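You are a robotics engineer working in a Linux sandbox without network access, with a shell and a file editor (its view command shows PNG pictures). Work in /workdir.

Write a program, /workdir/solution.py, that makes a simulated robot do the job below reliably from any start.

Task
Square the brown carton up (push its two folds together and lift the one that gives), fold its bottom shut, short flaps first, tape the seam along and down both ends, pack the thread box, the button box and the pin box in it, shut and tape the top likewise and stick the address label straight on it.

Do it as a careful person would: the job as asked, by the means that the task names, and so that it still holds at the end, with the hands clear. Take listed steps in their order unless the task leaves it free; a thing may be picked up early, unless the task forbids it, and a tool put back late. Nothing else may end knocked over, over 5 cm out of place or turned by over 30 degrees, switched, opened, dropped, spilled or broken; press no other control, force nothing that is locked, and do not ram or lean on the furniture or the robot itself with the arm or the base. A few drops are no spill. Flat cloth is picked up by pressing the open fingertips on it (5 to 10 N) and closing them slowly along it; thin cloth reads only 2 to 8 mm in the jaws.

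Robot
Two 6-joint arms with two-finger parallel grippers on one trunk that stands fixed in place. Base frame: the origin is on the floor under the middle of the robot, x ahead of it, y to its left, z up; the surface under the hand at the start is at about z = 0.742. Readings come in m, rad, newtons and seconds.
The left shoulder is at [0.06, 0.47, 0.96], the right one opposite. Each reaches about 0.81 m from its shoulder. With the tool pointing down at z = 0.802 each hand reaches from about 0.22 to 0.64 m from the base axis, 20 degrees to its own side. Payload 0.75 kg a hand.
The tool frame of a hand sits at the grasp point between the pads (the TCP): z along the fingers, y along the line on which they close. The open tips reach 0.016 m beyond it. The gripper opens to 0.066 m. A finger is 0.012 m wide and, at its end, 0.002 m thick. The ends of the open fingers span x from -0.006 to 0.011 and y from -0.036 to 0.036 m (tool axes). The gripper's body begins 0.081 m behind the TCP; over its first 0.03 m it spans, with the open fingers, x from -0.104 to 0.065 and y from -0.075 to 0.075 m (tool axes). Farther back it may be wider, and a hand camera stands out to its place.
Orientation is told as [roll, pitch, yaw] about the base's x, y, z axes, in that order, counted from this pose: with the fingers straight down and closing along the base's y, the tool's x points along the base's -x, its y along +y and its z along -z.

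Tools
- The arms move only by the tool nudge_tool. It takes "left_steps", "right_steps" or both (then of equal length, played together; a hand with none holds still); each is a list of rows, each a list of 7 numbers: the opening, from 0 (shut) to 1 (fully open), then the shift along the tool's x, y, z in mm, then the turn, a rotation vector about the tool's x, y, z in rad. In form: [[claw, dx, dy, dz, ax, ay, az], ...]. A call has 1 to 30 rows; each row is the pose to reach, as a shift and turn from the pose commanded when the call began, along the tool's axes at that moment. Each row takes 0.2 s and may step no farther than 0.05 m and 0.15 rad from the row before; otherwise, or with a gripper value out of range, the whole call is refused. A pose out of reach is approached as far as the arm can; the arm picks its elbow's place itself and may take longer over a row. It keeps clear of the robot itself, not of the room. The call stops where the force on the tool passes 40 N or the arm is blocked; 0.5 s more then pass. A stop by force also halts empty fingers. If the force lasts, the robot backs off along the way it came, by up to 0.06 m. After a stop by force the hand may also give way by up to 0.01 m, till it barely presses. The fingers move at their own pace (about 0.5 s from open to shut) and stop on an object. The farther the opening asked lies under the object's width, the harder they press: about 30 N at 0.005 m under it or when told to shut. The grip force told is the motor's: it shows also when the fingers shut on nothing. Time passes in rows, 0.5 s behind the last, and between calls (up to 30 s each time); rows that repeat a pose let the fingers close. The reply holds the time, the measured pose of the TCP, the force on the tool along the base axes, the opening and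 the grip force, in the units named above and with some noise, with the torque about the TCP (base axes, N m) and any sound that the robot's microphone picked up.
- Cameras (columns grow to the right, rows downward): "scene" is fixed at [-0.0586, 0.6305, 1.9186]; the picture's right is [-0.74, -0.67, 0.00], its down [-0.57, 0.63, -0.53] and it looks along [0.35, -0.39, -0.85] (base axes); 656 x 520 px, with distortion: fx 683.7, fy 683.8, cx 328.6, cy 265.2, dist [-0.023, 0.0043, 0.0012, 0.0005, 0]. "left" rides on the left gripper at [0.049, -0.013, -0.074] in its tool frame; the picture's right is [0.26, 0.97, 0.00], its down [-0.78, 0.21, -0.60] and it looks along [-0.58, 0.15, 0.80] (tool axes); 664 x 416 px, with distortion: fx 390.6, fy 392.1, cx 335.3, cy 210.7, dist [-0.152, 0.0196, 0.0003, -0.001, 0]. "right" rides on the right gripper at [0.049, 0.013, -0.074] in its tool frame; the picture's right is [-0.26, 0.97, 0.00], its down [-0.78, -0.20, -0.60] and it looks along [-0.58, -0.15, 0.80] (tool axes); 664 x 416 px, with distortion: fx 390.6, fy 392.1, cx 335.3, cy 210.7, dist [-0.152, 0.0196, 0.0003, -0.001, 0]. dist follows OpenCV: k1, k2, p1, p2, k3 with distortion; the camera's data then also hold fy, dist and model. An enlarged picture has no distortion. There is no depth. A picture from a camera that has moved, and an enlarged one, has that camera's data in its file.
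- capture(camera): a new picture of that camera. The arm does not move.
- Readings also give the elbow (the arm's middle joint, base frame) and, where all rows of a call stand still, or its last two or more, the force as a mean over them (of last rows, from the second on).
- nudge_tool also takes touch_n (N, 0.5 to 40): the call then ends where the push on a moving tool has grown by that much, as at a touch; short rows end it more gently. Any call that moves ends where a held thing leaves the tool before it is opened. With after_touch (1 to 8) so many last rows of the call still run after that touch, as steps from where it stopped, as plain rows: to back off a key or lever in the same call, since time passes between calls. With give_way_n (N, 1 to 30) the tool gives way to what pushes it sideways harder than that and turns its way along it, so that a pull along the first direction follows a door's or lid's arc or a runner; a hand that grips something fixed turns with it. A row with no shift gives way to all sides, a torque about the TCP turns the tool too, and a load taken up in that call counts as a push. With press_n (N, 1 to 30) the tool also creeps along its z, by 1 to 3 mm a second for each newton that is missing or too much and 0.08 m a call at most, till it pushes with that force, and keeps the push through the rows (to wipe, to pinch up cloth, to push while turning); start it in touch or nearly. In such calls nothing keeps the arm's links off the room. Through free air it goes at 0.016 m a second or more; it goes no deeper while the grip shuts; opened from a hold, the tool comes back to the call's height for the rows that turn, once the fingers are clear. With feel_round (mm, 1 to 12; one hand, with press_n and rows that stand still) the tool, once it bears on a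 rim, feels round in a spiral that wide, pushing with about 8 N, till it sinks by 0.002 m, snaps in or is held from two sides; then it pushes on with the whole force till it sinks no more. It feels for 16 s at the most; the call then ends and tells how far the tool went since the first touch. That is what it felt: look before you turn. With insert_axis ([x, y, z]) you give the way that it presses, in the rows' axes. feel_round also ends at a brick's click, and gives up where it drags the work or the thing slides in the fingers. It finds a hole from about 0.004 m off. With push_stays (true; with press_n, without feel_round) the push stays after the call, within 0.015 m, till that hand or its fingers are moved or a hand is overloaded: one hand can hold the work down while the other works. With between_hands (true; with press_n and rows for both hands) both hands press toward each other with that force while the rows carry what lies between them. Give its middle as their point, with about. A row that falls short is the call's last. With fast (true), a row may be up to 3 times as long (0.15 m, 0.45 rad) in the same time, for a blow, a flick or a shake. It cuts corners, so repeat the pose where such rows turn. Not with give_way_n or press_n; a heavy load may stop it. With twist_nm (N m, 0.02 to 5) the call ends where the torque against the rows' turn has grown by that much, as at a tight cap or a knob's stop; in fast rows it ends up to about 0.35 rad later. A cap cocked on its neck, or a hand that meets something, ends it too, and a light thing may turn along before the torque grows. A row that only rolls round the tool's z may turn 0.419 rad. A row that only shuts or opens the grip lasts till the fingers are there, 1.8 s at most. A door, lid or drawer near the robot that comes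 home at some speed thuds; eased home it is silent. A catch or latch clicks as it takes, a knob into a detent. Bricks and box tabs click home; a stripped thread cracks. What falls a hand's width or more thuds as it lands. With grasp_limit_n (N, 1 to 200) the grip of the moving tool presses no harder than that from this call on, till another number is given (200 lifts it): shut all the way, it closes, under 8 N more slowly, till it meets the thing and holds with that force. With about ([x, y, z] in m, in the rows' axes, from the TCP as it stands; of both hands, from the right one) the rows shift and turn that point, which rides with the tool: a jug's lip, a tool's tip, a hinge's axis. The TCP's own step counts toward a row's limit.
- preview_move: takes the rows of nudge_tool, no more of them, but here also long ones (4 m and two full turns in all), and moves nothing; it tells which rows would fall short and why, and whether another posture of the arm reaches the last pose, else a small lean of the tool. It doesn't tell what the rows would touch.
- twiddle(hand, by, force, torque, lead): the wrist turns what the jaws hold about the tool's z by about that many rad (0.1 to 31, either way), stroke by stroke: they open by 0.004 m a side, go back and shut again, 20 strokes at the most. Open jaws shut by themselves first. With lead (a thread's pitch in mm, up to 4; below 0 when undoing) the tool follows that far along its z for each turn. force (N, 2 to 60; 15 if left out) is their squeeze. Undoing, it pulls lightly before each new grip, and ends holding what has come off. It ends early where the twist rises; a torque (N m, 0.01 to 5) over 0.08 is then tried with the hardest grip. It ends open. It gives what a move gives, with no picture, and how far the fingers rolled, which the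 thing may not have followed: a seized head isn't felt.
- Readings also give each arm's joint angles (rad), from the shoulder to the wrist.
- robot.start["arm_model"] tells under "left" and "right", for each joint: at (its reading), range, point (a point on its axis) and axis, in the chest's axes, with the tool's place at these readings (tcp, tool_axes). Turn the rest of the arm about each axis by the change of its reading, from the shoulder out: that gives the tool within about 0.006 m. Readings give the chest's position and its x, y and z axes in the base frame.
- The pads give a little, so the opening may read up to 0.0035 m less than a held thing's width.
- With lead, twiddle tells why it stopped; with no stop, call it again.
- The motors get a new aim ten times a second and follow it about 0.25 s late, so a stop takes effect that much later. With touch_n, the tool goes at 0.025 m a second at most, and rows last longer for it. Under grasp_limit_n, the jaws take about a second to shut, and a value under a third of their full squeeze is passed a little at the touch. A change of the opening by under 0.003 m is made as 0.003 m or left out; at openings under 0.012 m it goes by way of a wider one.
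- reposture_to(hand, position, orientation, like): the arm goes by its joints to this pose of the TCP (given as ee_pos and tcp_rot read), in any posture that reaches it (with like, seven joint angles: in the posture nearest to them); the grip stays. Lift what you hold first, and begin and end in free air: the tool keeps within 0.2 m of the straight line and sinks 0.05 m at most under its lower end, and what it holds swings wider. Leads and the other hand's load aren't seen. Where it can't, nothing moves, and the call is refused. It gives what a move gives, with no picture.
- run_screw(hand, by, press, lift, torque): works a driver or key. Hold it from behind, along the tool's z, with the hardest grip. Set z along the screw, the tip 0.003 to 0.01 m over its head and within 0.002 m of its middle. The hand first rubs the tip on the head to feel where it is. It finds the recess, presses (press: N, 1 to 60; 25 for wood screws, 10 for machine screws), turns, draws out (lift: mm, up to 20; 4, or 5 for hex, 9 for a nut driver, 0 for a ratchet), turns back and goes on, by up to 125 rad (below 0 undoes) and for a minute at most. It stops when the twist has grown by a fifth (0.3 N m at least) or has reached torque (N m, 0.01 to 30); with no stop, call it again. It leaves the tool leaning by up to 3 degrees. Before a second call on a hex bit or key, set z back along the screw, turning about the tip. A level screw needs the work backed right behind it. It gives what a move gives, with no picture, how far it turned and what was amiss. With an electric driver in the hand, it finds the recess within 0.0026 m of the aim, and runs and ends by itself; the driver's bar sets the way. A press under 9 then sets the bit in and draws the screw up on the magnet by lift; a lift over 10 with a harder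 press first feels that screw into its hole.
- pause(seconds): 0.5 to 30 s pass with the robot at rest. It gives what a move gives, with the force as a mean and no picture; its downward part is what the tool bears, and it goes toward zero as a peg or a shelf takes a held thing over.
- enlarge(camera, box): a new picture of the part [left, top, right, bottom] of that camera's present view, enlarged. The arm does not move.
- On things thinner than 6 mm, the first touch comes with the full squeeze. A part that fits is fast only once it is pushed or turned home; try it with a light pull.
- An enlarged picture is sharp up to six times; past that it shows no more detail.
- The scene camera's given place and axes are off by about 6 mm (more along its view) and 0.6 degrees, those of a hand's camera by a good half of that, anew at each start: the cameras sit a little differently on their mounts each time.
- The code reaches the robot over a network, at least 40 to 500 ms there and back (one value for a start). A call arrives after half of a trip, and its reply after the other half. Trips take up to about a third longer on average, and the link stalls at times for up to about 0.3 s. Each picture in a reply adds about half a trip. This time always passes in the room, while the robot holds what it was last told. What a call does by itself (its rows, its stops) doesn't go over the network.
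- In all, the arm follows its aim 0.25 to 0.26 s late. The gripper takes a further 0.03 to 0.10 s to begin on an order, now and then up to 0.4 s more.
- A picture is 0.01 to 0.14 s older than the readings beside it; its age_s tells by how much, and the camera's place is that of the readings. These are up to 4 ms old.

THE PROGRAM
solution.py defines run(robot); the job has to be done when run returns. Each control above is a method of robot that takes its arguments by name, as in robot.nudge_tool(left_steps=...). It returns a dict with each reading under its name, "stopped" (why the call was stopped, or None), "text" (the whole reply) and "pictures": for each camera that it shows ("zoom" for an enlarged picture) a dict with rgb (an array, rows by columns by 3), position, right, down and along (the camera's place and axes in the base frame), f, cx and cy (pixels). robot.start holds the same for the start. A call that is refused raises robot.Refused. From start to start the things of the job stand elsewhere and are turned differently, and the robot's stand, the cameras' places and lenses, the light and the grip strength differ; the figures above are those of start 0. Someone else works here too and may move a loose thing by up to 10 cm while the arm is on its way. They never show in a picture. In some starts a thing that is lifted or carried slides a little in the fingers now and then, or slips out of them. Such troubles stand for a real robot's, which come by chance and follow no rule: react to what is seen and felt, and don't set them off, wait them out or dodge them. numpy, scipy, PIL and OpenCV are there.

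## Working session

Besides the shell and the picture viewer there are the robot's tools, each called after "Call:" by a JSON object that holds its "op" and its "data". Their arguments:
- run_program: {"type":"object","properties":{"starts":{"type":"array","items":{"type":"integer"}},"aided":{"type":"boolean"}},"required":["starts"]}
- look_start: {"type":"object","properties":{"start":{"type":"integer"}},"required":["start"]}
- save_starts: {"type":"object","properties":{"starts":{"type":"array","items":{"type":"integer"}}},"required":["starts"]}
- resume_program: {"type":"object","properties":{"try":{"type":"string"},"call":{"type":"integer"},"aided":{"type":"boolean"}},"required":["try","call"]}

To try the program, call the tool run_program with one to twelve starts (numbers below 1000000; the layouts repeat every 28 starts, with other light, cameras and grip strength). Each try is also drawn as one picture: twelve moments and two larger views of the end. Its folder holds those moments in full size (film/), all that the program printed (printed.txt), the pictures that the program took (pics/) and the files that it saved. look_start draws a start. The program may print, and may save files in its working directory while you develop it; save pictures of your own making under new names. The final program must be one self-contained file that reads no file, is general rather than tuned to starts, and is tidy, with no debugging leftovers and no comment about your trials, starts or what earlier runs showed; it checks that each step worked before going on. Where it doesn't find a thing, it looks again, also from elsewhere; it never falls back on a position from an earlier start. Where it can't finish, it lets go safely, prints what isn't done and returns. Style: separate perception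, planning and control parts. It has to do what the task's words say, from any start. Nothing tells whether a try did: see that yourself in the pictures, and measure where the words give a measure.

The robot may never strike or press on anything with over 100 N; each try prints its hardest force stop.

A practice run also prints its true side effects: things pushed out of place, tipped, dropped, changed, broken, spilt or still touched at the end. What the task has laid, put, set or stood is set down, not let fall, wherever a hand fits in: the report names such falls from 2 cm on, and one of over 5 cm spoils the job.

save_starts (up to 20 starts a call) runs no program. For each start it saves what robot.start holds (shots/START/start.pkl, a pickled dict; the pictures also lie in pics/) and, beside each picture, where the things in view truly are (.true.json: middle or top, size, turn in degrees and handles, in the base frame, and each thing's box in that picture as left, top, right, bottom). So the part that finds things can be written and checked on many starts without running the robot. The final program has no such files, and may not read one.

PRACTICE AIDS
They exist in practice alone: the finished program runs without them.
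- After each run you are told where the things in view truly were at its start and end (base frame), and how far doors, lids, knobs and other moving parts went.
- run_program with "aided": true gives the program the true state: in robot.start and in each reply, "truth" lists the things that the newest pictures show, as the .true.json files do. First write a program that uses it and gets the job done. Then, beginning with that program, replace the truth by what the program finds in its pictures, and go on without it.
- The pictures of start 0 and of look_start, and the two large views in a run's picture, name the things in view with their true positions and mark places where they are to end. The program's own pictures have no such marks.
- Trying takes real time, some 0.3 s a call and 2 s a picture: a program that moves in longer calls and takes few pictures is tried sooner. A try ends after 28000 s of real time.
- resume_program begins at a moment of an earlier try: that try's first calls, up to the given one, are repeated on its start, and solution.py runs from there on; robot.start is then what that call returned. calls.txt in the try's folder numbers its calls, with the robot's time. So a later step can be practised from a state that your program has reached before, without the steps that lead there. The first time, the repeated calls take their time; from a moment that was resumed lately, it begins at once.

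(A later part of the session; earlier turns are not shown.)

```bash
cd /workdir; cat src/30_vision.py src/35_shapes.py
```

```text
# ======================================================================================
# Perception: pictures, and the fitting of shapes to them
# ======================================================================================

class View:
    """A picture with the place of its camera, and the colour of each pixel by name.

    Colours are judged against that of the table. Dark pixels near the given balls are taken
    for the robot and count neither for nor against a fit.
    """

    def __init__(self, picture, balls, table_colour=None, pose=None):
        self.position, self.axes = pose or camera_pose(picture)
        self.focal = vec(picture["f"], picture.get("fy", picture["f"]))
        self.centre = vec(picture["cx"], picture["cy"])
        self.lens = picture["dist"] if picture.get("dist") is not None else np.zeros(5)
        self.rgb = cv2.GaussianBlur(picture["rgb"].astype(np.float32), (0, 0), 0.8)
        self.size = np.array(self.rgb.shape[1::-1])
        logs = np.log(self.rgb + 8)
        self.table_colour = self._table_colour(logs) if table_colour is None else table_colour
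        red, green, blue = np.moveaxis(logs - self.table_colour.astype(np.float32), -1, 0)
        clipped = self.rgb[..., 0] > 248
        red = np.where(clipped, np.maximum(red, (green - 0.42 * blue) / 0.58), red)
        self.light = (red + green + blue) / 3
        self.warmth = red - blue
        self.hue = green - red + 0.42 * self.warmth
        self.hidden = self._robot_pixels(*balls)
        self._colours = {}

    def _table_colour(self, logs):
        x, y = np.meshgrid(np.linspace(0.33, 0.6, 40), np.linspace(-0.55, 0.55, 120))
        pixels = self.project(np.stack([x, y, np.full_like(x, TABLE_Z)], -1).reshape(-1, 3))
        pixels = pixels[self.shows(pixels)].astype(int)
        samples = logs[pixels[:, 1], pixels[:, 0]] if len(pixels) > 200 else logs.reshape(-1, 3)
        light = samples.sum(1)
        return np.median(samples[light >= np.percentile(light, 75)], 0)

    def _robot_pixels(self, centres, radii):
        near = np.zeros(self.light.shape, np.uint8)
        depths = self.depth(centres)
        for pixel, depth, radius in zip(self.project(centres), depths, radii):
            if depth > 0.01:
                size = self.focal[0] * (radius + 0.012) / depth
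                cv2.circle(near, tuple(int(v) for v in pixel), int(size), 1, -1)
        grey = (self.light < -0.45) & (self.warmth < -0.08) | (self.light < -1.1) & (
            self.warmth < 0.3)
        robot = (near & grey & (np.abs(self.hue) < 0.15) & (self.warmth > -0.5)).astype(np.uint8)
        robot = cv2.morphologyEx(robot, cv2.MORPH_OPEN, np.ones((3, 3), np.uint8))
        return cv2.dilate(robot, np.ones((5, 5), np.uint8)).astype(np.float32)

    def colour(self, name):
        """How surely each pixel has this colour, from 0 to 1."""
        if name not in self._colours:
            sure = COLOURS[name](self.light, self.warmth, self.hue)
            self._colours[name] = sure.astype(np.float32)
        return self._colours[name]

    def depth(self, points):
        return (points - self.position) @ self.axes[:, 2]

    def project(self, points, pose=None):
        position, axes = pose or (self.position, self.axes)
        local = (points - position) @ axes
        depth = np.maximum(local[..., 2], 0.002)
        x, y = local[..., 0] / depth, local[..., 1] / depth
        k1, k2, p1, p2, _ = self.lens
        r = np.minimum(x * x + y * y, 2.0)
        scale = 1 + k1 * r + k2 * r * r
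        return np.stack([x * scale + 2 * p1 * x * y + p2 * (r + 2 * x * x),
                         y * scale + 2 * p2 * x * y + p1 * (r + 2 * y * y)],
                        -1) * self.focal + self.centre

    def shows(self, pixels):
        return ((pixels > 2) & (pixels < self.size - 3)).all(-1)

    def read(self, image, pixels, outside=0.0):
        """Values of an image at a two-dimensional array of pixel positions."""
        if pixels.size == 0:
            return np.zeros(pixels.shape[:-1] + image.shape[2:], np.float32)
        return cv2.remap(image, np.clip(pixels, -9, 9000).astype(np.float32), None,
                         cv2.INTER_LINEAR, borderMode=cv2.BORDER_CONSTANT, borderValue=outside)

    def clear(self, pixels):
        return self.read(self.hidden, pixels, 1.0) < 0.1


def camera_pose(picture):
    return (np.array(picture["position"], float),
            axes_from(np.array(picture["along"], float), np.array(picture["down"], float)))


def untinted(hue, width=0.1):
    return ramp(np.abs(hue), width + 0.1, width)


COLOURS = {
    "card": lambda light, warmth, hue: (ramp(warmth, 0.15, 0.27) * ramp(warmth, 1.05, 0.8)
                                        * untinted(hue)),
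    "tape": lambda light, warmth, hue: ramp(warmth, 0.55, 0.75) * untinted(hue, 0.17),
    "red": lambda light, warmth, hue: ramp(hue, -0.08, -0.2) * ramp(warmth, -0.05, 0.1),
    "purple": lambda light, warmth, hue: ramp(hue, -0.08, -0.2) * ramp(warmth, 0.05, -0.1),
    "green": lambda light, warmth, hue: ramp(hue, 0.08, 0.2),
    "blue": lambda light, warmth, hue: ramp(warmth, -0.42, -0.58) * untinted(hue, 0.15),
    "white": lambda light, warmth, hue: (ramp(warmth, 0.03, -0.1) * ramp(light, -0.6, -0.35)
                                         * untinted(hue)),
    "dark": lambda light, warmth, hue: (ramp(light, -0.45, -0.75) * ramp(warmth, 0.1, -0.05)
                                        * ramp(warmth, -0.6, -0.45) * untinted(hue)),
}


class Solid(NamedTuple):
    """A convex prism: a counter-clockwise polygon between two heights."""
    polygon: np.ndarray
    low: float
    high: float
    colour: str


def slab(x, y, z, colour):
    return Solid(np.array([(x[0], y[0]), (x[1], y[0]), (x[1], y[1]), (x[0], y[1])]), *z, colour)


def disc(centre, radius, z, colour, corners=24):
    angles = np.arange(corners) * 2 * np.pi / corners
    radius *= 2 / (1 + np.cos(np.pi / corners))
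    return Solid(centre + radius * np.c_[np.cos(angles), np.sin(angles)], *z, colour)


class Shape:
    """Solids with points along their edges; links maps joint angles to the solids' frames."""

    def __init__(self, solids, spacing=0.008, links=None):
        self.solids, self.links = solids, links
        self.colours = np.array([solid.colour for solid in solids])
        faces = max(len(solid.polygon) for solid in solids) + 2
        self.normals = np.zeros((len(solids), faces, 3))
        self.offsets = np.ones((len(solids), faces))
        rows = []
        for index, solid in enumerate(solids):
            low = np.c_[solid.polygon, np.full(len(solid.polygon), solid.low)]
            high = low + (solid.high - solid.low) * Z
            sides = unit(np.cross(np.roll(low, -1, 0) - low, Z))
            self.normals[index, :len(low) + 2] = np.vstack([sides, Z, -Z])
            self.offsets[index, :len(low) + 2] = np.r_[dot(sides, low), solid.high, -solid.low]
            for i, side in enumerate(sides):
                j = (i + 1) % len(low)
                for a, b, other in ((low[i], low[j], -Z), (high[i], high[j], Z),
                                    (low[i], high[i], sides[i - 1])):
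                    count = round(norm(b - a) / spacing) if solid.colour else 0
                    rows += [(index, a + (b - a) * (k + 0.5) / count, unit(b - a), side, other)
                             for k in range(count)]
        self.owner, self.points, self.tangents, self.face_a, self.face_b = map(
            np.array, zip(*rows))


class Thing:
    """A shape at a place, with the angles of its joints."""

    def __init__(self, shape, p, R, joints=()):
        self.shape, self.p, self.R, self.joints = shape, p, R, np.array(joints, float)
        if shape.links:
            axes, places = shape.links(self.joints)
        else:
            axes, places = np.tile(LEVEL, (len(shape.solids), 1, 1)), np.zeros((1, 3))
        self.axes = R @ axes
        self.places = np.broadcast_to(p + places @ R.T, (len(axes), 3))

    def at(self, p=None, R=None, joints=None):
        return type(self)(self.shape, self.p if p is None else p, self.R if R is None else R,
                          self.joints if joints is None else joints)

    def changed(self, change):
        """Shifted by change[:3], turned by change[3:6] and with change[6:] added to the joints."""
        return self.at(self.p + change[:3], rot(np.radians(change[3:6])) @ self.R,
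                       self.joints + change[6:])

    def carried(self, before, after):
        """Where it gets to when a frame that holds it goes from one pose to another."""
        R = after[1] @ before[1].T
        return self.at(after[0] + R @ (self.p - before[0]), R @ self.R)

    def point(self, local):
        return self.p + self.R @ local

    def edge_points(self, indices):
        owner = self.shape.owner[indices]
        return self.places[owner] + turned(self.axes[owner], self.shape.points[indices])

    def corners(self, index):
        solid = self.shape.solids[index]
        local = np.vstack([np.c_[solid.polygon, np.full(len(solid.polygon), z)]
                           for z in (solid.low, solid.high)])
        return self.places[index] + local @ self.axes[index].T

    def blocks(self):
        blocks = []
        for solid, axes, place in zip(self.shape.solids, self.axes, self.places):
            low, high = np.r_[solid.polygon.min(0), solid.low], np.r_[solid.polygon.max(0),
                                                                      solid.high]
            blocks.append(Block(place + axes @ (low + high) / 2, (high - low) / 2, axes))
        return blocks

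    def hit(self, origin, directions):
        """How far each ray goes until it meets the thing, and which solid it meets."""
        normals = self.shape.normals @ np.swapaxes(self.axes, 1, 2)
        gaps = self.shape.offsets - dot(normals, (origin - self.places)[:, None])
        rates = (normals.reshape(-1, 3) @ directions.T).reshape(*gaps.shape, -1)
        times = gaps[..., None] / np.where(rates == 0, 1e-12, rates)
        enter = np.where(rates < 0, times, 0).max(1)
        leave = np.where(rates >= 0, times, np.inf).min(1)
        lengths = np.where(enter < leave, enter, np.inf)
        return lengths.min(0), lengths.argmin(0)


class Outline:
    """The edge points of a thing that a view should show, with their outward normals in it.

    A point is free where another colour lies behind it; elsewhere only shading marks it.
    """

    def __init__(self, thing, view, others=()):
        shape, axes = thing.shape, thing.axes[thing.shape.owner]
        points = thing.edge_points(slice(None))
        rays = unit(points - view.position)
        a, b = turned(axes, shape.face_a), turned(axes, shape.face_b)
        index = np.flatnonzero((dot(a, rays) * dot(b, rays) < 0) & view.shows(
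            view.project(points)) & (view.depth(points) > 0.03))
        points, rays, axes = points[index], rays[index], axes[index]
        across = np.cross(turned(axes, shape.tangents[index]), rays)
        outward = unit(across) * np.sign(dot(across, (a + b)[index]))[:, None]
        distance, colours = norm(points - view.position), shape.colours[shape.owner[index]]
        probes = np.vstack([rays, unit(points + 0.003 * outward - view.position)])
        seen = (points[:, 2] > TABLE_Z - 0.004) & (norm(across) > 0.3)
        nearest, free, flush = np.full(len(index), np.inf), np.ones_like(seen), ~seen
        for body in (thing, *others):
            (ahead, beside), (_, solid) = (np.split(v, 2) for v in body.hit(view.position, probes))
            seen &= (ahead > distance - 0.002) & (beside > distance - 0.02)
            closer = beside < nearest
            nearest = np.minimum(nearest, beside)
            free = np.where(closer, body.shape.colours[solid] != colours, free)
            level = np.abs(dot(body.axes[solid][:, :, 2], axes[:, :, 2])) > 0.85
            flush = np.where(closer, level & (beside < distance + 0.009), flush)
        keep = seen & (free | ~flush)
        self.view, self.index, self.free = view, index[keep], free[keep]
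        self.points, self.colours = points[keep], colours[keep]
        self.pixels = view.project(self.points)
        along = view.project(self.points + 0.001 * np.cross(outward, rays)[keep]) - self.pixels
        step = view.project(self.points + 0.001 * outward[keep]) - self.pixels
        normals = unit(along[:, ::-1] * vec(1, -1))
        self.normals = normals * np.sign(dot(normals, step))[:, None]
        self.scale = 1000 * np.abs(dot(self.normals, step))

    def _profile(self, offsets):
        """Pixels along the normals, and how surely each has its edge point's own colour."""
        pixels = self.pixels[:, None] + offsets[..., None] * self.normals[:, None]
        own = np.zeros(pixels.shape[:2], np.float32)
        for colour in set(self.colours):
            rows = self.colours == colour
            own[rows] = self.view.read(self.view.colour(colour), pixels[rows])
        return pixels, own

    def evidence(self, width):
        """For each point that is not hidden: whether an edge lies within width, from -1 to 1."""
        pixels, own = self._profile(np.maximum(width * self.scale, 2.0)[:, None] * vec(-1, 1))
        light = self.view.read(self.view.light, pixels)
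        shading = own[:, 0] * ramp(np.abs(light[:, 0] - light[:, 1]), 0.03, 0.15)
        value = np.where(self.free, np.maximum(own[:, 0] - own[:, 1], 0.5 * shading
                                               - (own[:, 1] > own[:, 0] + 0.5)), shading)
        return value[self.view.clear(pixels).all(1)]

    def matches(self, reach):
        """The likeliest edge within reach of each point: its pixel and its weight."""
        limits = np.maximum(reach * self.scale, 2.0)
        span = int(min(limits.max(initial=2), 90)) + 4
        steps = np.arange(-span, span + 1.0)
        pixels, own = self._profile(steps[None])
        rgb = self.view.read(self.view.rgb, pixels)
        clear = self.view.clear(pixels)
        change = norm(rgb[:, 2:] - rgb[:, :-2])
        strength = change[:, 2:-2] / (norm(rgb[:, 3:-3]) + 60)
        inside, outside = own[:, :-6], own[:, 6:]
        likely = np.where(self.free[:, None], np.maximum(inside - outside, 0.15 * inside), inside)
        peak = (change[:, 2:-2] >= change[:, 1:-3]) & (change[:, 2:-2] > change[:, 3:-1])
        offsets = steps[3:-3] / limits[:, None]
        merit = likely * ramp(strength, 0.015, 0.12) * (
            peak & clear[:, :-6] & clear[:, 6:] & (np.abs(offsets) <= 1))
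        best = (merit * np.sqrt(strength) * np.exp(-offsets ** 2)).argmax(1)
        rows = np.arange(len(best))
        before, here, after = (change[rows, best + k] for k in (1, 2, 3))
        shift = np.clip((after - before) / np.maximum(4 * here - 2 * before - 2 * after, 1e-6),
                        -0.5, 0.5)
        found = self.pixels + (steps[3:-3][best] + shift)[:, None] * self.normals
        return found, merit[rows, best]


def evidence(thing, views, width, others=()):
    return np.concatenate([Outline(thing, view, others).evidence(width) for view in views])


def score(thing, views, width, others=()):
    return (evidence(thing, views, width, others) - 0.3).sum()


def agreement(thing, views, others=(), least=15):
    """The share of the thing's outline that the views bear out."""
    values = evidence(thing, views, 0.003, others)
    return values.sum() / max(len(values), least)


def robust_step(misses, slopes, weights, x, rounds=8):
    """The change of x that best cancels the misses, outliers aside, and keeps x near zero."""
    step = np.zeros(len(x))
    for _ in range(rounds):
        trusted = slopes.T * (weights / (1 + (misses + slopes @ step) ** 2))
        step = np.linalg.solve(trusted @ slopes + np.eye(len(x)), -trusted @ misses - x)
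    return step


def refine(thing, views, spread, others=(), reaches=(0.012, 0.008, 0.005, 0.003, 0.002)):
    """Moves a thing until its outline lies on the edges in the views.

    spread tells for each entry of a change how far the thing may be off; 0 holds it.
    """
    free = np.flatnonzero(spread)
    steps = np.eye(len(spread))[free] * np.asarray(spread)[free, None]
    x = np.zeros(len(free))
    for reach in reaches:
        now = thing.changed(x @ steps)
        outlines = [Outline(now, view, others) for view in views]
        found, weights = zip(*(outline.matches(reach) for outline in outlines))

        def misses(body):
            return np.concatenate([
                dot(o.view.project(body.edge_points(o.index)) - pixels, o.normals) / o.scale
                for o, pixels in zip(outlines, found)]) / (reach / 3)

        start = misses(now)
        slopes = np.array([misses(thing.changed((x + 0.01 * e) @ steps)) - start
                           for e in np.eye(len(x))]).T / 0.01
        x = x + robust_step(start, slopes, 0.5 * np.concatenate(weights), x)
    return thing.changed(x @ steps)


def sweep(thing, views, entry, amounts, width, others=()):
    """The best of the thing changed in one entry by each of the amounts."""
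    change = np.eye(6 + len(thing.joints))[entry]
    return max((thing.changed(amount * change) for amount in amounts),
               key=lambda trial: score(trial, views, width, others))


def fill(image, corners, value):
    cv2.fillConvexPoly(image, cv2.convexHull(np.round(corners).astype(np.int32)), value)


def covered(view, pixels, colour, things):
    """Whether things that are known account for this colour at the pixels."""
    mask = np.zeros(view.light.shape, np.uint8)
    for thing in things:
        for index in np.flatnonzero(thing.shape.colours == colour):
            corners = thing.corners(index)
            if view.depth(corners).min() > 0.02:
                fill(mask, view.project(np.linspace(corners, np.roll(corners, 1, 0), 8)
                                        .reshape(-1, 3)), 1)
    return view.read(cv2.dilate(mask, np.ones((5, 5), np.uint8)), pixels) > 0


def sightings(thing, views, region, turns, others=(), count=5, cell=0.004):
    """Where in a region of the table the thing may lie, turned by any of turns, best first.

    Each of its colours is mapped as from above and matched with bands along its borders.
    """
    margin, (x0, x1, y0, y1) = 0.24, region
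    xs, ys = np.arange(x0 - margin, x1 + margin, cell), np.arange(y0 - margin, y1 + margin, cell)
    half = int(margin / cell)
    tops = [block.centre[2] + np.abs(block.axes[2]) @ block.half for block in thing.blocks()]
    maps = {}
    for colour in set(thing.shape.colours) - {""}:
        height = np.mean(np.array(tops)[thing.shape.colours == colour])
        grid = np.stack(np.meshgrid(xs, ys, [height], indexing="ij"), -1)[:, :, 0]
        total, seen = 0.0, 0.5
        for view in views:
            pixels = view.project(grid)
            clear = view.clear(pixels) & ~covered(view, pixels, colour, others)
            total = total + clear * (view.read(view.colour(colour), pixels) - 0.3)
            seen = seen + clear
        maps[colour] = (total / seen).astype(np.float32)
    found = []
    for angle in turns:
        trial = thing.at(R=turn(Z, angle) @ thing.R)
        plan = np.full((2 * half + 1,) * 2, 255, np.uint8)
        for index in np.argsort(tops):
            if thing.shape.colours[index] in maps:
                corners = (trial.corners(index) - trial.p)[:, 1::-1] / cell + half
                fill(plan, corners, list(maps).index(thing.shape.colours[index]))
        votes = 0.0
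        for number, colour_map in enumerate(maps.values()):
            mask, band = (plan == number).astype(np.uint8), np.ones((9, 9), np.uint8)
            pattern = 2.0 * mask - cv2.erode(mask, band) - cv2.dilate(mask, band)
            votes = votes + cv2.matchTemplate(colour_map, pattern.astype(np.float32), cv2.TM_CCORR)
        for _ in range(2):
            i, j = np.unravel_index(votes.argmax(), votes.shape)
            found.append((votes[i, j], angle, trial.at(p=vec(xs[i + half], ys[j + half],
                                                             thing.p[2]))))
            votes[max(i - 10, 0):i + 11, max(j - 10, 0):j + 11] = -np.inf
    best = []
    for _, angle, trial in sorted(found, key=lambda entry: -entry[0]):
        if all(norm(trial.p - other.p) > 0.025 or abs(wrap(angle - other_angle)) > 25
               for other_angle, other in best):
            best.append((angle, trial))
    return [trial for _, trial in best[:count]]
# ======================================================================================
# Perception: the things of the job
# ======================================================================================

TABLE_Z, MAT_Z = 0.74, 0.742
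MAT_SHAPE = Shape([slab((-0.145, 0.145), (-0.19, 0.19), (-0.0005, 0), "green")], 0.006)

LENGTH, WIDTH, HEIGHT, FLAP, CARD = 0.2, 0.14, 0.096, 0.0712, 0.0034
SHORT_FLAP_DROP = 0.004
FRONT, FAR_END, BACK, NEAR_END = range(4)
UPPER, LOWER = 1, 5


def carton_links(joints):
    """Frames of the walls, upper and lower flaps: x along the wall, z out of the carton."""
    side = WIDTH * blend(X, Y, joints[0])
    corners = np.array([ZERO, LENGTH * X, LENGTH * X + side, side]) - LENGTH / 2 * X
    along = unit(np.roll(corners, -1, 0) - corners)
    out = np.cross(along, Z)
    walls = np.stack([along, np.tile(Z, (4, 1)), out], -1)
    middles = (corners + np.roll(corners, -1, 0)) / 2 + CARD / 2 * out
    hinges = (HEIGHT / 2 - SHORT_FLAP_DROP * vec(0, 1, 0, 1))[:, None] * Z
    upper = walls @ about(0, -np.radians(joints[UPPER:UPPER + 4]))
    lower = walls @ about(2, np.pi) @ about(0, -np.radians(joints[LOWER:LOWER + 4]))
    return np.vstack([walls, upper, lower]), np.vstack([middles, middles + hinges,
                                                        middles - hinges])


def carton_shape():
    card = (-CARD / 2, CARD / 2)
    long_wall = slab((-LENGTH / 2, LENGTH / 2), (-HEIGHT / 2, HEIGHT / 2), card, "card")
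    low = HEIGHT / 2 - SHORT_FLAP_DROP
    short_wall = slab((-WIDTH / 2, WIDTH / 2), (-low, low), card, "card")
    long_flap = slab((-LENGTH / 2, LENGTH / 2), (0, FLAP), card, "card")
    short_flap = slab((0.004 - WIDTH / 2, WIDTH / 2 - 0.004), (0, FLAP), card, "card")
    return Shape([long_wall, short_wall] * 2 + [long_flap, short_flap] * 4, 0.01, carton_links)


CARTON_SHAPE = carton_shape()


class Carton(Thing):
    """The carton. Its frame lies on the inside of the front wall: u along it, v into the carton
    and w toward the upper flaps. Its joints are the angle between the walls, then how far each
    upper and each lower flap is folded in."""

    @property
    def u(self):
        return self.R[:, 0]

    @property
    def v(self):
        return self.R[:, 1]

    @property
    def corner_angle(self):
        return self.joints[0]

    @property
    def centre(self):
        return self.p + WIDTH / 2 * blend(self.u, self.v, self.corner_angle)

    @property
    def top(self):
        return self.centre + HEIGHT / 2 * self.R[:, 2]

    def with_joints(self, first, *angles):
        joints = self.joints.copy()
        joints[first:first + len(angles)] = angles
        return self.at(joints=joints)


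def lying_carton(x, y, yaw, corner_angle=2.0):
    R = turn(Z, yaw) @ turn(X, 90)
    return Carton(CARTON_SHAPE, vec(x, y, MAT_Z + CARD), R, [corner_angle] + [0] * 8)


def standing_carton(centre, yaw, upper=(0, 0, 0, 0), lower_shut=False):
    R = turn(Z, yaw)
    height = MAT_Z + HEIGHT / 2 + (CARD / 2 if lower_shut else FLAP)
    p = vec(centre[0], centre[1], height) - WIDTH / 2 * R[:, 1]
    return Carton(CARTON_SHAPE, p, R, [90, *upper] + [90 * lower_shut] * 4)


def box_shape(length, width, height, colour):
    return Shape([slab((-length / 2, length / 2), (-width / 2, width / 2),
                       (-height / 2, height / 2), colour)], 0.005)


BOX_SIZES = {"thread box": vec(0.105, 0.052, 0.034), "button box": vec(0.082, 0.048, 0.032),
             "pin box": vec(0.072, 0.044, 0.026)}
BOX_SHAPES = {name: box_shape(*size, colour)
              for (name, size), colour in zip(BOX_SIZES.items(), ("green", "purple", "red"))}

# The gun's frame: origin in the middle of the roll, x toward the roller, z along the roll's axis.
ROLLER, ROLLER_RADIUS = vec(0.104, -0.058, 0), 0.0125
HANDLE = vec(-0.131, -0.025, 0)
GUN_Z = TABLE_Z + 0.029
GUN_SHAPE = Shape([
    disc(vec(0, 0), 0.055, (-0.024, 0.024), "tape"),
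    disc(vec(0, 0), 0.037, (0.024, 0.025), "blue"),
    slab((-0.191, -0.06), (-0.0355, -0.0145), (-0.0155, 0.0155), "blue"),
    disc(ROLLER[:2], ROLLER_RADIUS, (-0.024, 0.024), "tape", 12),
    Solid(np.array([(0.0485, 0.023), (0.0925, -0.064), (0.0935, -0.0635), (0.0495, 0.0235)]),
          -0.024, 0.024, "tape"),
    Solid(np.array([(0.0945, -0.0335), (0.112, -0.05), (0.113, -0.049), (0.0955, -0.0325)]),
          -0.024, 0.024, "tape"),
    Solid(np.array([(-0.075, -0.04), (0.1, -0.066), (0.115, -0.055), (0.1, -0.03), (0, 0.015),
                    (-0.075, 0.015)]), -0.029, -0.027, ""),
], 0.006)

# The label's frame: x from the end that is free on the feeder to the other end.
LABEL_LENGTH, LABEL_WIDTH, LABEL_Z = 0.1, 0.062, TABLE_Z + 0.0755
LABEL_SOLID = slab((-LABEL_LENGTH / 2, LABEL_LENGTH / 2), (-LABEL_WIDTH / 2, LABEL_WIDTH / 2),
                   (-0.0003, 0), "white")
FEEDER_SOLID = slab((-0.016, 0.091), (-0.059, 0.059), (TABLE_Z - LABEL_Z, -0.0005), "dark")
LABEL_SHAPE = Shape([LABEL_SOLID], 0.004)
FEEDER_SHAPE = Shape([FEEDER_SOLID, LABEL_SOLID], 0.005)
BARE_FEEDER_SHAPE = Shape([FEEDER_SOLID], 0.005)

ON_TABLE = (0.02, 0.02, 0, 0, 0, 10)


def held_still(thing, spread):
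    return np.r_[spread, np.zeros(6 + len(thing.joints) - len(spread))]


def best_fit(trials, views, others=(), spread=ON_TABLE):
    """Refines each trial; gives the best and its agreement with the views."""
    fits = [refine(trial, views, held_still(trial, spread), others) for trial in trials]
    best = max(fits, key=lambda fit: score(fit, views, 0.002, others))
    return best, agreement(best, views, others)


def find(thing, views, region, others=(), period=360):
    """The thing's best place in a region of the table, and its agreement with the views."""
    trials = sightings(thing, views, region, np.arange(0, period, 10), others)
    return best_fit(trials, views, others)
```

```bash
cd /workdir; cat src/40_calibration.py src/50_planning.py src/70_workplace.py src/80_survey.py
```

```text
# ======================================================================================
# Perception: calibration of the arms and cameras on the cutting mat
# ======================================================================================

def corrected(side, q, offsets, pose):
    """Where a frame on the hand, read as pose at joint angles q, is if they lack the offsets."""
    both = Chain(side, np.array([q, q + offsets]))
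    R = both.R[1] @ both.R[0].T
    return both.p[1] + R @ (pose[0] - both.p[0]), R @ pose[1]


class Shot(NamedTuple):
    """A picture as it came, with the joint readings of its hand and the balls of both arms."""
    camera: str
    picture: dict
    q: np.ndarray
    balls: tuple


class Calibration:
    """The errors of the joint readings and of the cameras' mounts, and the place of the mat."""

    HAND_SPREAD = np.r_[0.003, 0.003, 0.005, [0.005] * 3, 0.008, 0.008, 0.008, 0.03, 0.03, 0.06]
    SPREAD = np.r_[HAND_SPREAD, HAND_SPREAD, 0.006, 0.006, 0.01, [0.01] * 3, 0.03, 0.03, 0.03]
    FIRST = {LEFT: 0, RIGHT: 12, "scene": 24}

    def __init__(self, mat):
        self.rough_mat = mat
        self.errors = np.zeros(len(self.SPREAD))
        self.table_colours = {}

    @property
    def mat(self):
        x, y, yaw = self.errors[30:]
        return self.rough_mat.changed(vec(x, y, 0, 0, 0, np.degrees(yaw)))

    def offsets(self, side):
        return self.errors[self.FIRST[side] + 6:][:6].copy()

    def pose(self, shot):
        position, axes = camera_pose(shot.picture)
        mount = self.errors[self.FIRST[shot.camera]:][:6]
        pose = position + axes @ mount[:3], axes @ rot(mount[3:])
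        if shot.camera == "scene":
            return pose
        return corrected(shot.camera, shot.q, self.offsets(shot.camera), pose)

    def view(self, shot):
        return View(shot.picture, shot.balls, self.table_colours.get(shot.camera), self.pose(shot))

    def fit(self, shots):
        """Fits all errors to the mat's edges in the shots; returns the shots that bear it out."""
        views = [self.view(shot) for shot in shots]
        for camera in self.FIRST:
            colours = [v.table_colour for v, s in zip(views, shots) if s.camera == camera]
            self.table_colours[camera] = np.median(colours, 0)
        views = [self.view(shot) for shot in shots]
        seen = [refine(self.mat, [view], (0.03, 0.03, 0.01, 2, 2, 5),
                       reaches=(0.05, 0.03, 0.015, 0.008, 0.004)) for view in views]
        for reach, slack in ((0.004, 3.0), (0.006, 1.5), (0.003, 0.7)):
            outlines = [Outline(mat, view) for mat, view in zip(seen, views)]
            misses = self._solve(shots, outlines, reach, slack)
            seen = [self.mat] * len(shots)
            for shot, view in zip(shots, views):
                view.position, view.axes = self.pose(shot)
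        return [shot for shot, miss in zip(shots, misses) if (np.abs(miss) < 1.2).sum() >= 40]

    def _solve(self, shots, outlines, reach, slack):
        edges = []
        for outline in outlines:
            found, weight = outline.matches(reach)
            keep = weight > 0.4
            edges.append((outline.index[keep], found[keep], outline.normals[keep]))

        def misses(x):
            self.errors = x * self.SPREAD
            mat = self.mat
            return [dot(outline.view.project(mat.edge_points(index), self.pose(shot)) - found, n)
                    for shot, outline, (index, found, n) in zip(shots, outlines, edges)]

        x = self.errors / self.SPREAD
        for scale in (4 * slack, slack):
            start = np.concatenate(misses(x))
            slopes = np.array([np.concatenate(misses(x + 0.01 * e)) - start
                               for e in np.eye(len(x))]).T / 0.01
            x = x + robust_step(start / scale, slopes / scale, 0.1, x, rounds=25)
        return misses(x)
# ======================================================================================
# Planning: free ways and places to look from
# ======================================================================================

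TABLE = Block(vec(0.7, 0, TABLE_Z - 0.2), vec(0.5, 1.2, 0.2))
STAND = Block(vec(-0.022, 0, 0.633), vec(0.2, 0.7, 0.2))
CLUTTER = Block(vec(0.7, 0, TABLE_Z), vec(0.5, 0.7, 0.08))


def backdrop(x, y=0.1):
    """The leaning poster, taken to stand anywhere beyond x."""
    axes = turn(Y, 25)
    return Block(vec(x, y, TABLE_Z) + axes @ vec(0.2, 0, 0.18), vec(0.2, 0.33, 0.2), axes)


class Obstacles:
    """Blocks, and the balls of the other arm."""

    def __init__(self, blocks, balls=None):
        self.centres, self.halves, self.axes = (np.array(column) for column in zip(*blocks))
        self.balls = balls

    def gap(self, centres, radii):
        """The least distance from each set of balls, of shape (..., balls, 3)."""
        local = centres @ np.hstack(self.axes) - np.einsum("bi,bij->bj", self.centres,
                                                           self.axes).ravel()
        beyond = np.abs(local.reshape(*centres.shape[:-1], -1, 3)) - self.halves
        outside = np.maximum(beyond, 0)
        gaps = (np.sqrt(dot(outside, outside)) + np.minimum(beyond.max(-1), 0)).min(-1)
        gap = (gaps - radii).min(-1)
        if self.balls is not None:
            gap = np.minimum(gap, gap_between((centres, radii), self.balls))
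        return np.nan_to_num(gap, nan=-1.0)


def gap_between(a, b):
    squares = (dot(a[0], a[0])[..., None] + dot(b[0], b[0])[..., None, :]
               - 2 * a[0] @ np.swapaxes(b[0], -1, -2))
    return (np.sqrt(np.maximum(squares, 0)) - a[1][:, None] - b[1]).min((-1, -2))


def blocked_share(eyes, targets, balls):
    """The share of the targets that the balls hide from each eye."""
    rays = targets - eyes[..., None, :]
    centres = balls[0] - eyes[..., None, :]
    along = unit(rays) @ np.swapaxes(centres, -1, -2)
    aside = dot(centres, centres)[..., None, :] - along ** 2
    return ((aside < balls[1] ** 2) & (along > 0) & (along < norm(rays)[..., None])).any(-1).mean(-1)


def around(point, radius):
    return point + radius * np.array([ZERO, X, -X, Y, -Y, 0.6 * Z, 0.5 * (X + Y), 0.5 * (X - Y),
                                      -0.5 * (X + Y), 0.5 * (Y - X)])


def plan_route(hand, goal, obstacles, room=0.025):
    """Goals that take the hand from where it is to the goal, round the obstacles."""
    side, start = hand.side, hand.aimed_q
    end = posture(side, goal.p, goal.R)
    if joint_room(end) < 0:
        raise Trouble(f"the {side} hand cannot reach {goal.p.round(3)}")
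    grip = hand.aim.grip if goal.grip is None else goal.grip

    def gaps(q):
        return obstacles.gap(*Chain(side, q).balls(max(grip, hand.aim.grip), hand.cargo))

    at_start, at_end = gaps(np.array([start, end])) - 0.002

    def free(a, b):
        q = np.linspace(a, b, int(joint_distance(a, b) / 0.012) + 2)
        need = np.minimum(at_start + 0.15 * joint_distance(q, start),
                          at_end + 0.15 * joint_distance(q, end))
        if hand.upright is not None and (Chain(side, q).R @ hand.upright)[:, 2].min() < -0.25:
            return False
        return (gaps(q) >= np.minimum(need, room)).all()

    corners = [start, end] if free(start, end) else search_way(start, end, free)
    if corners is None:
        raise Trouble(f"the {side} hand finds no free way to {goal.p.round(3)}")
    q = np.vstack([np.linspace(a, b, int(max(joint_distance(a, b) / 0.03,
                                             np.abs(a - b).max() / 0.12)) + 2)[1:]
                   for a, b in zip(corners, corners[1:])])
    chain = Chain(side, q)
    return [Goal(p, R, grip, ZERO) for p, R in zip(chain.p, chain.R)]


def search_way(start, end, free):
    """Grows a tree from either end until they meet, then cuts the corners of the way."""
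    random = np.random.default_rng(0)
    low, high = JOINT_LOW + 0.08, JOINT_HIGH - 0.06
    low[2], low[4] = 0.3, 0.2
    trees = [[[start]], [[end]]]
    for attempt in range(2500):
        mine, theirs = trees[attempt % 2], trees[1 - attempt % 2]
        q = start + (end - start) * random.random()
        q = np.clip(q + random.normal(size=6) * (0.06 + attempt / 4000) / JOINT_WEIGHT, low, high)
        branch = mine[joint_distance(np.array([b[-1] for b in mine]), q).argmin()]
        q = branch[-1] + (q - branch[-1]) * min(1, 0.12 / joint_distance(q, branch[-1]))
        if not free(branch[-1], q):
            continue
        mine.append(branch + [q])
        facing = theirs[joint_distance(np.array([b[-1] for b in theirs]), q).argmin()]
        if free(q, facing[-1]):
            way = (mine[-1] + facing[::-1])[::-1 if attempt % 2 else 1]
            break
    else:
        return None
    for attempt in range(40):
        i, j = np.sort(random.integers(0, len(way) - 1, 2))
        a = way[i] + (way[i + 1] - way[i]) * random.random() * (attempt % 2)
        b = way[j + 1] + (way[j] - way[j + 1]) * random.random() * (attempt % 2)
        if i < j and free(a, b):
            way = way[:i + 1] + [a, b] * (attempt % 2) + way[j + 1:]
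    return way


def easy(q):
    """Whether postures are well within the joints' limits and away from a straight wrist."""
    return (joint_room(q) > 0.12) & (q[..., 2] > 0.4) & (q[..., 4] > 0.3)


def camera_postures(hand, targets, directions, distances, obstacles, random):
    """Free postures in which the hand's camera sees a target over the fingertips."""
    x = unit(np.cross(directions, random.normal(size=directions.shape)))
    camera = np.stack([x, np.cross(directions, x), directions], -1) @ turn(X, -5)
    R = camera @ CAMERA_AXES[hand.side].T
    eyes = targets - distances[:, None] * directions
    q = posture(hand.side, eyes - R @ CAMERA_PLACE[hand.side], R)
    usable = np.flatnonzero(easy(q))
    usable = usable[obstacles.gap(*Chain(hand.side, q[usable]).balls(1.0, hand.cargo)) > 0.03]
    if not len(usable):
        raise Trouble(f"the {hand.side} camera has no place to look from")
    return q[usable], eyes[usable], usable


def posture_goal(side, q, grip=None):
    chain = Chain(side, q)
    return Goal(chain.p, chain.R, grip)


def plan_look(hand, targets, direction, distance, obstacles, scene_eye):
    """A goal from which the hand's camera sees the targets, roughly along a direction."""
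    random = np.random.default_rng(0)
    directions = unit(unit(direction) + random.normal(size=(1500, 3)) * 0.3)
    factors = random.uniform(0.8, 1.4, len(directions))
    q, eyes, used = camera_postures(hand, targets.mean(0), directions, distance * factors,
                                    obstacles, random)
    cost = (joint_distance(q, hand.aimed_q) + 1.2 * norm(directions[used] - unit(direction))
            + 0.7 * np.abs(factors[used] - 1) + blocked_share(eyes, targets, obstacles.balls)
            + 0.6 * blocked_share(scene_eye, targets, Chain(hand.side, q).silhouette(1.0)))
    return posture_goal(hand.side, q[cost.argmin()], 1.0 if hand.cargo is None else None)


def plan_rest(hand, targets, obstacles, scene_eye):
    """A goal to the side of the work from which the arm hides little of the targets."""
    sign = 1 if hand.side == LEFT else -1
    poses = [(SHOULDER[hand.side] + out * bearing(sign * angle) + up * Z, aimed(sign * angle, tilt))
             for angle in (0, 15, 30, 45, 60) for out, up, tilt in ((0.24, 0.04, 10), (0.33, 0.1, 30))]
    q = posture(hand.side, *map(np.array, zip(*poses)))
    chain = Chain(hand.side, q)
    cost = (blocked_share(scene_eye, targets, chain.silhouette(1.0)) + 0.02 * np.abs(q[:, 0])
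            + 9 * ~easy(q) + 9 * (obstacles.gap(*chain.balls(1.0, hand.cargo)) < 0.03))
    return posture_goal(hand.side, q[cost.argmin()])


def plan_calibration(hand, mat, obstacles, count, seed):
    """Goals from which the camera sees the mat in postures that tell the arm's errors apart."""
    random = np.random.default_rng(seed)
    directions = unit(random.normal(size=(1200, 3)) * vec(0.45, 0.45, 0) - Z)
    targets = mat.p + random.normal(size=directions.shape) * vec(0.02, 0.03, 0)
    q = camera_postures(hand, targets, directions, random.uniform(0.27, 0.4, len(targets)),
                        obstacles, random)[0]
    chain = Chain(hand.side, q)
    levers = np.stack([chain.torques(mat.p, force) for force in LEVEL], 1)
    turns = np.stack([chain.torques(mat.p + a, b) - chain.torques(mat.p, b)
                      for a, b in ((X, Y), (Y, Z), (Z, X))], 1)
    mount = np.concatenate([chain.R, np.zeros_like(chain.R)], 1)
    shift = np.broadcast_to(np.eye(6)[:, [0, 1, 3]], mount.shape)
    slopes = np.concatenate([np.concatenate([levers, 0.2 * turns], 1), 0.2 * mount, shift], 2)
    gains = np.swapaxes(slopes, 1, 2) @ slopes
    known, chosen = 1e-3 * np.eye(12), []
    for _ in range(count):
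        merit = np.linalg.slogdet(known + gains)[1]
        merit[chosen] = -np.inf
        chosen.append(merit.argmax())
        known = known + gains[chosen[-1]]
    goals, here = [], hand.aimed_q
    while chosen:
        here = q[chosen.pop(joint_distance(q[chosen], here).argmin())]
        goals.append(posture_goal(hand.side, here, 1.0))
    return goals
class Workplace:
    """The arms, the cameras and what is known of the things on the table."""

    def __init__(self, robot):
        self.arms = Arms(robot)
        self.scene = {k: v for k, v in robot.start["pictures"]["scene"].items()}
        self.scene_eye = camera_pose(self.scene)[0]
        self.calibration = None
        self.things = {}
        self.fixtures = {"table": TABLE, "stand": STAND, "clutter": CLUTTER,
                         "poster": backdrop(0.56)}

    def blocks(self, skip=()):
        return ([block for name, block in self.fixtures.items() if name not in skip]
                + [block for name, thing in self.things.items() if name not in skip
                   for block in thing.blocks()])

    def obstacles(self, side, skip=()):
        other = self.arms[OTHER[side]]
        return Obstacles(self.blocks(skip),
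                         Chain(other.side, other.q).balls(other.aim.grip, other.cargo))

    def travel(self, side, goal, skip=(), room=0.025):
        self.arms.get_in_step(side)
        route = plan_route(self.arms[side], goal, self.obstacles(side, skip), room)
        self.arms.move({side: route}, step=0.04, spin=0.14)

    def rest(self, side, targets):
        self.travel(side, plan_rest(self.arms[side], targets, self.obstacles(side), self.scene_eye))

    def shoot(self, camera, box=None):
        if box is None:
            picture = self.arms.call("capture", camera=camera)["pictures"][camera]
        else:
            picture = self.arms.call("enlarge", camera=camera, box=box)["pictures"]["zoom"]
        centres, radii = zip(*(Chain(side, self.arms[side].q).silhouette(
            self.arms[side].opening / JAW) for side in SIDES))
        q = None if camera == "scene" else self.arms[camera].read_q
        return Shot(camera, picture, q, (np.vstack(centres), np.concatenate(radii)))

    def shoot_closely(self, point, radius):
        """An enlarged picture of the scene camera round a point, or the whole if that is off it."""
        position, axes = camera_pose(self.scene)
        x, y, depth = (point - position) @ axes
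        centre = self.scene["f"] * vec(x, y) / depth + (self.scene["cx"], self.scene["cy"])
        half = max(self.scene["f"] * radius / depth, 45) * vec(1.2, 1)
        size = self.scene["rgb"].shape[1::-1]
        low, high = np.clip(centre - half, 0, size), np.clip(centre + half, 0, size)
        if (high - low).min() < 40:
            return self.shoot("scene")
        return self.shoot("scene", [int(v) for v in (*low, *high)])

    def view(self, camera):
        return self.calibration.view(self.shoot(camera))

    def close_view(self, point, radius):
        return self.calibration.view(self.shoot_closely(point, radius))

    def look(self, side, point, radius, direction, distance=0.27):
        """Takes the hand's camera to a place from which it sees round a point; gives its view."""
        self.travel(side, plan_look(self.arms[side], around(point, radius), direction, distance,
                                    self.obstacles(side), self.scene_eye))
        return self.view(side)
# ======================================================================================
# The job
# ======================================================================================

MIDDLE = vec(0.43, 0.03, MAT_Z)
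WHOLE_TABLE = (0.2, 0.75, -0.6, 0.65)


def calibrate(place):
    """Finds the mat, and from pictures of it the errors of both arms and all cameras."""
    for side in SIDES:
        place.rest(side, around(MIDDLE, 0.2))
    shots = [place.shoot("scene")]
    view = View(shots[0].picture, shots[0].balls)
    mat = sightings(Thing(MAT_SHAPE, MIDDLE, LEVEL), [view], WHOLE_TABLE, (-8, 0, 8))[0]
    mat = refine(mat, [view], (0.02, 0.02, 0, 0, 0, 5))
    place.fixtures["poster"] = backdrop(mat.p[0] + 0.17)
    shots.append(place.shoot_closely(mat.p, 0.24))
    for attempt in range(3):
        for side in SIDES:
            for goal in plan_calibration(place.arms[side], mat, place.obstacles(side), 8, attempt):
                place.travel(side, goal)
                shots.append(place.shoot(side))
            place.rest(side, around(mat.p, 0.2))
        calibration = Calibration(mat)
        cameras = [shot.camera for shot in calibration.fit(shots)]
        if min(map(cameras.count, SIDES)) >= 6 and "scene" in cameras:
            break
        mat = calibration.mat
    else:
        raise Trouble("the pictures of the mat do not agree with one another")
    place.calibration = calibration
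    for side in SIDES:
        place.arms.calibrate(side, calibration.offsets(side))
    place.things["mat"] = calibration.mat
```

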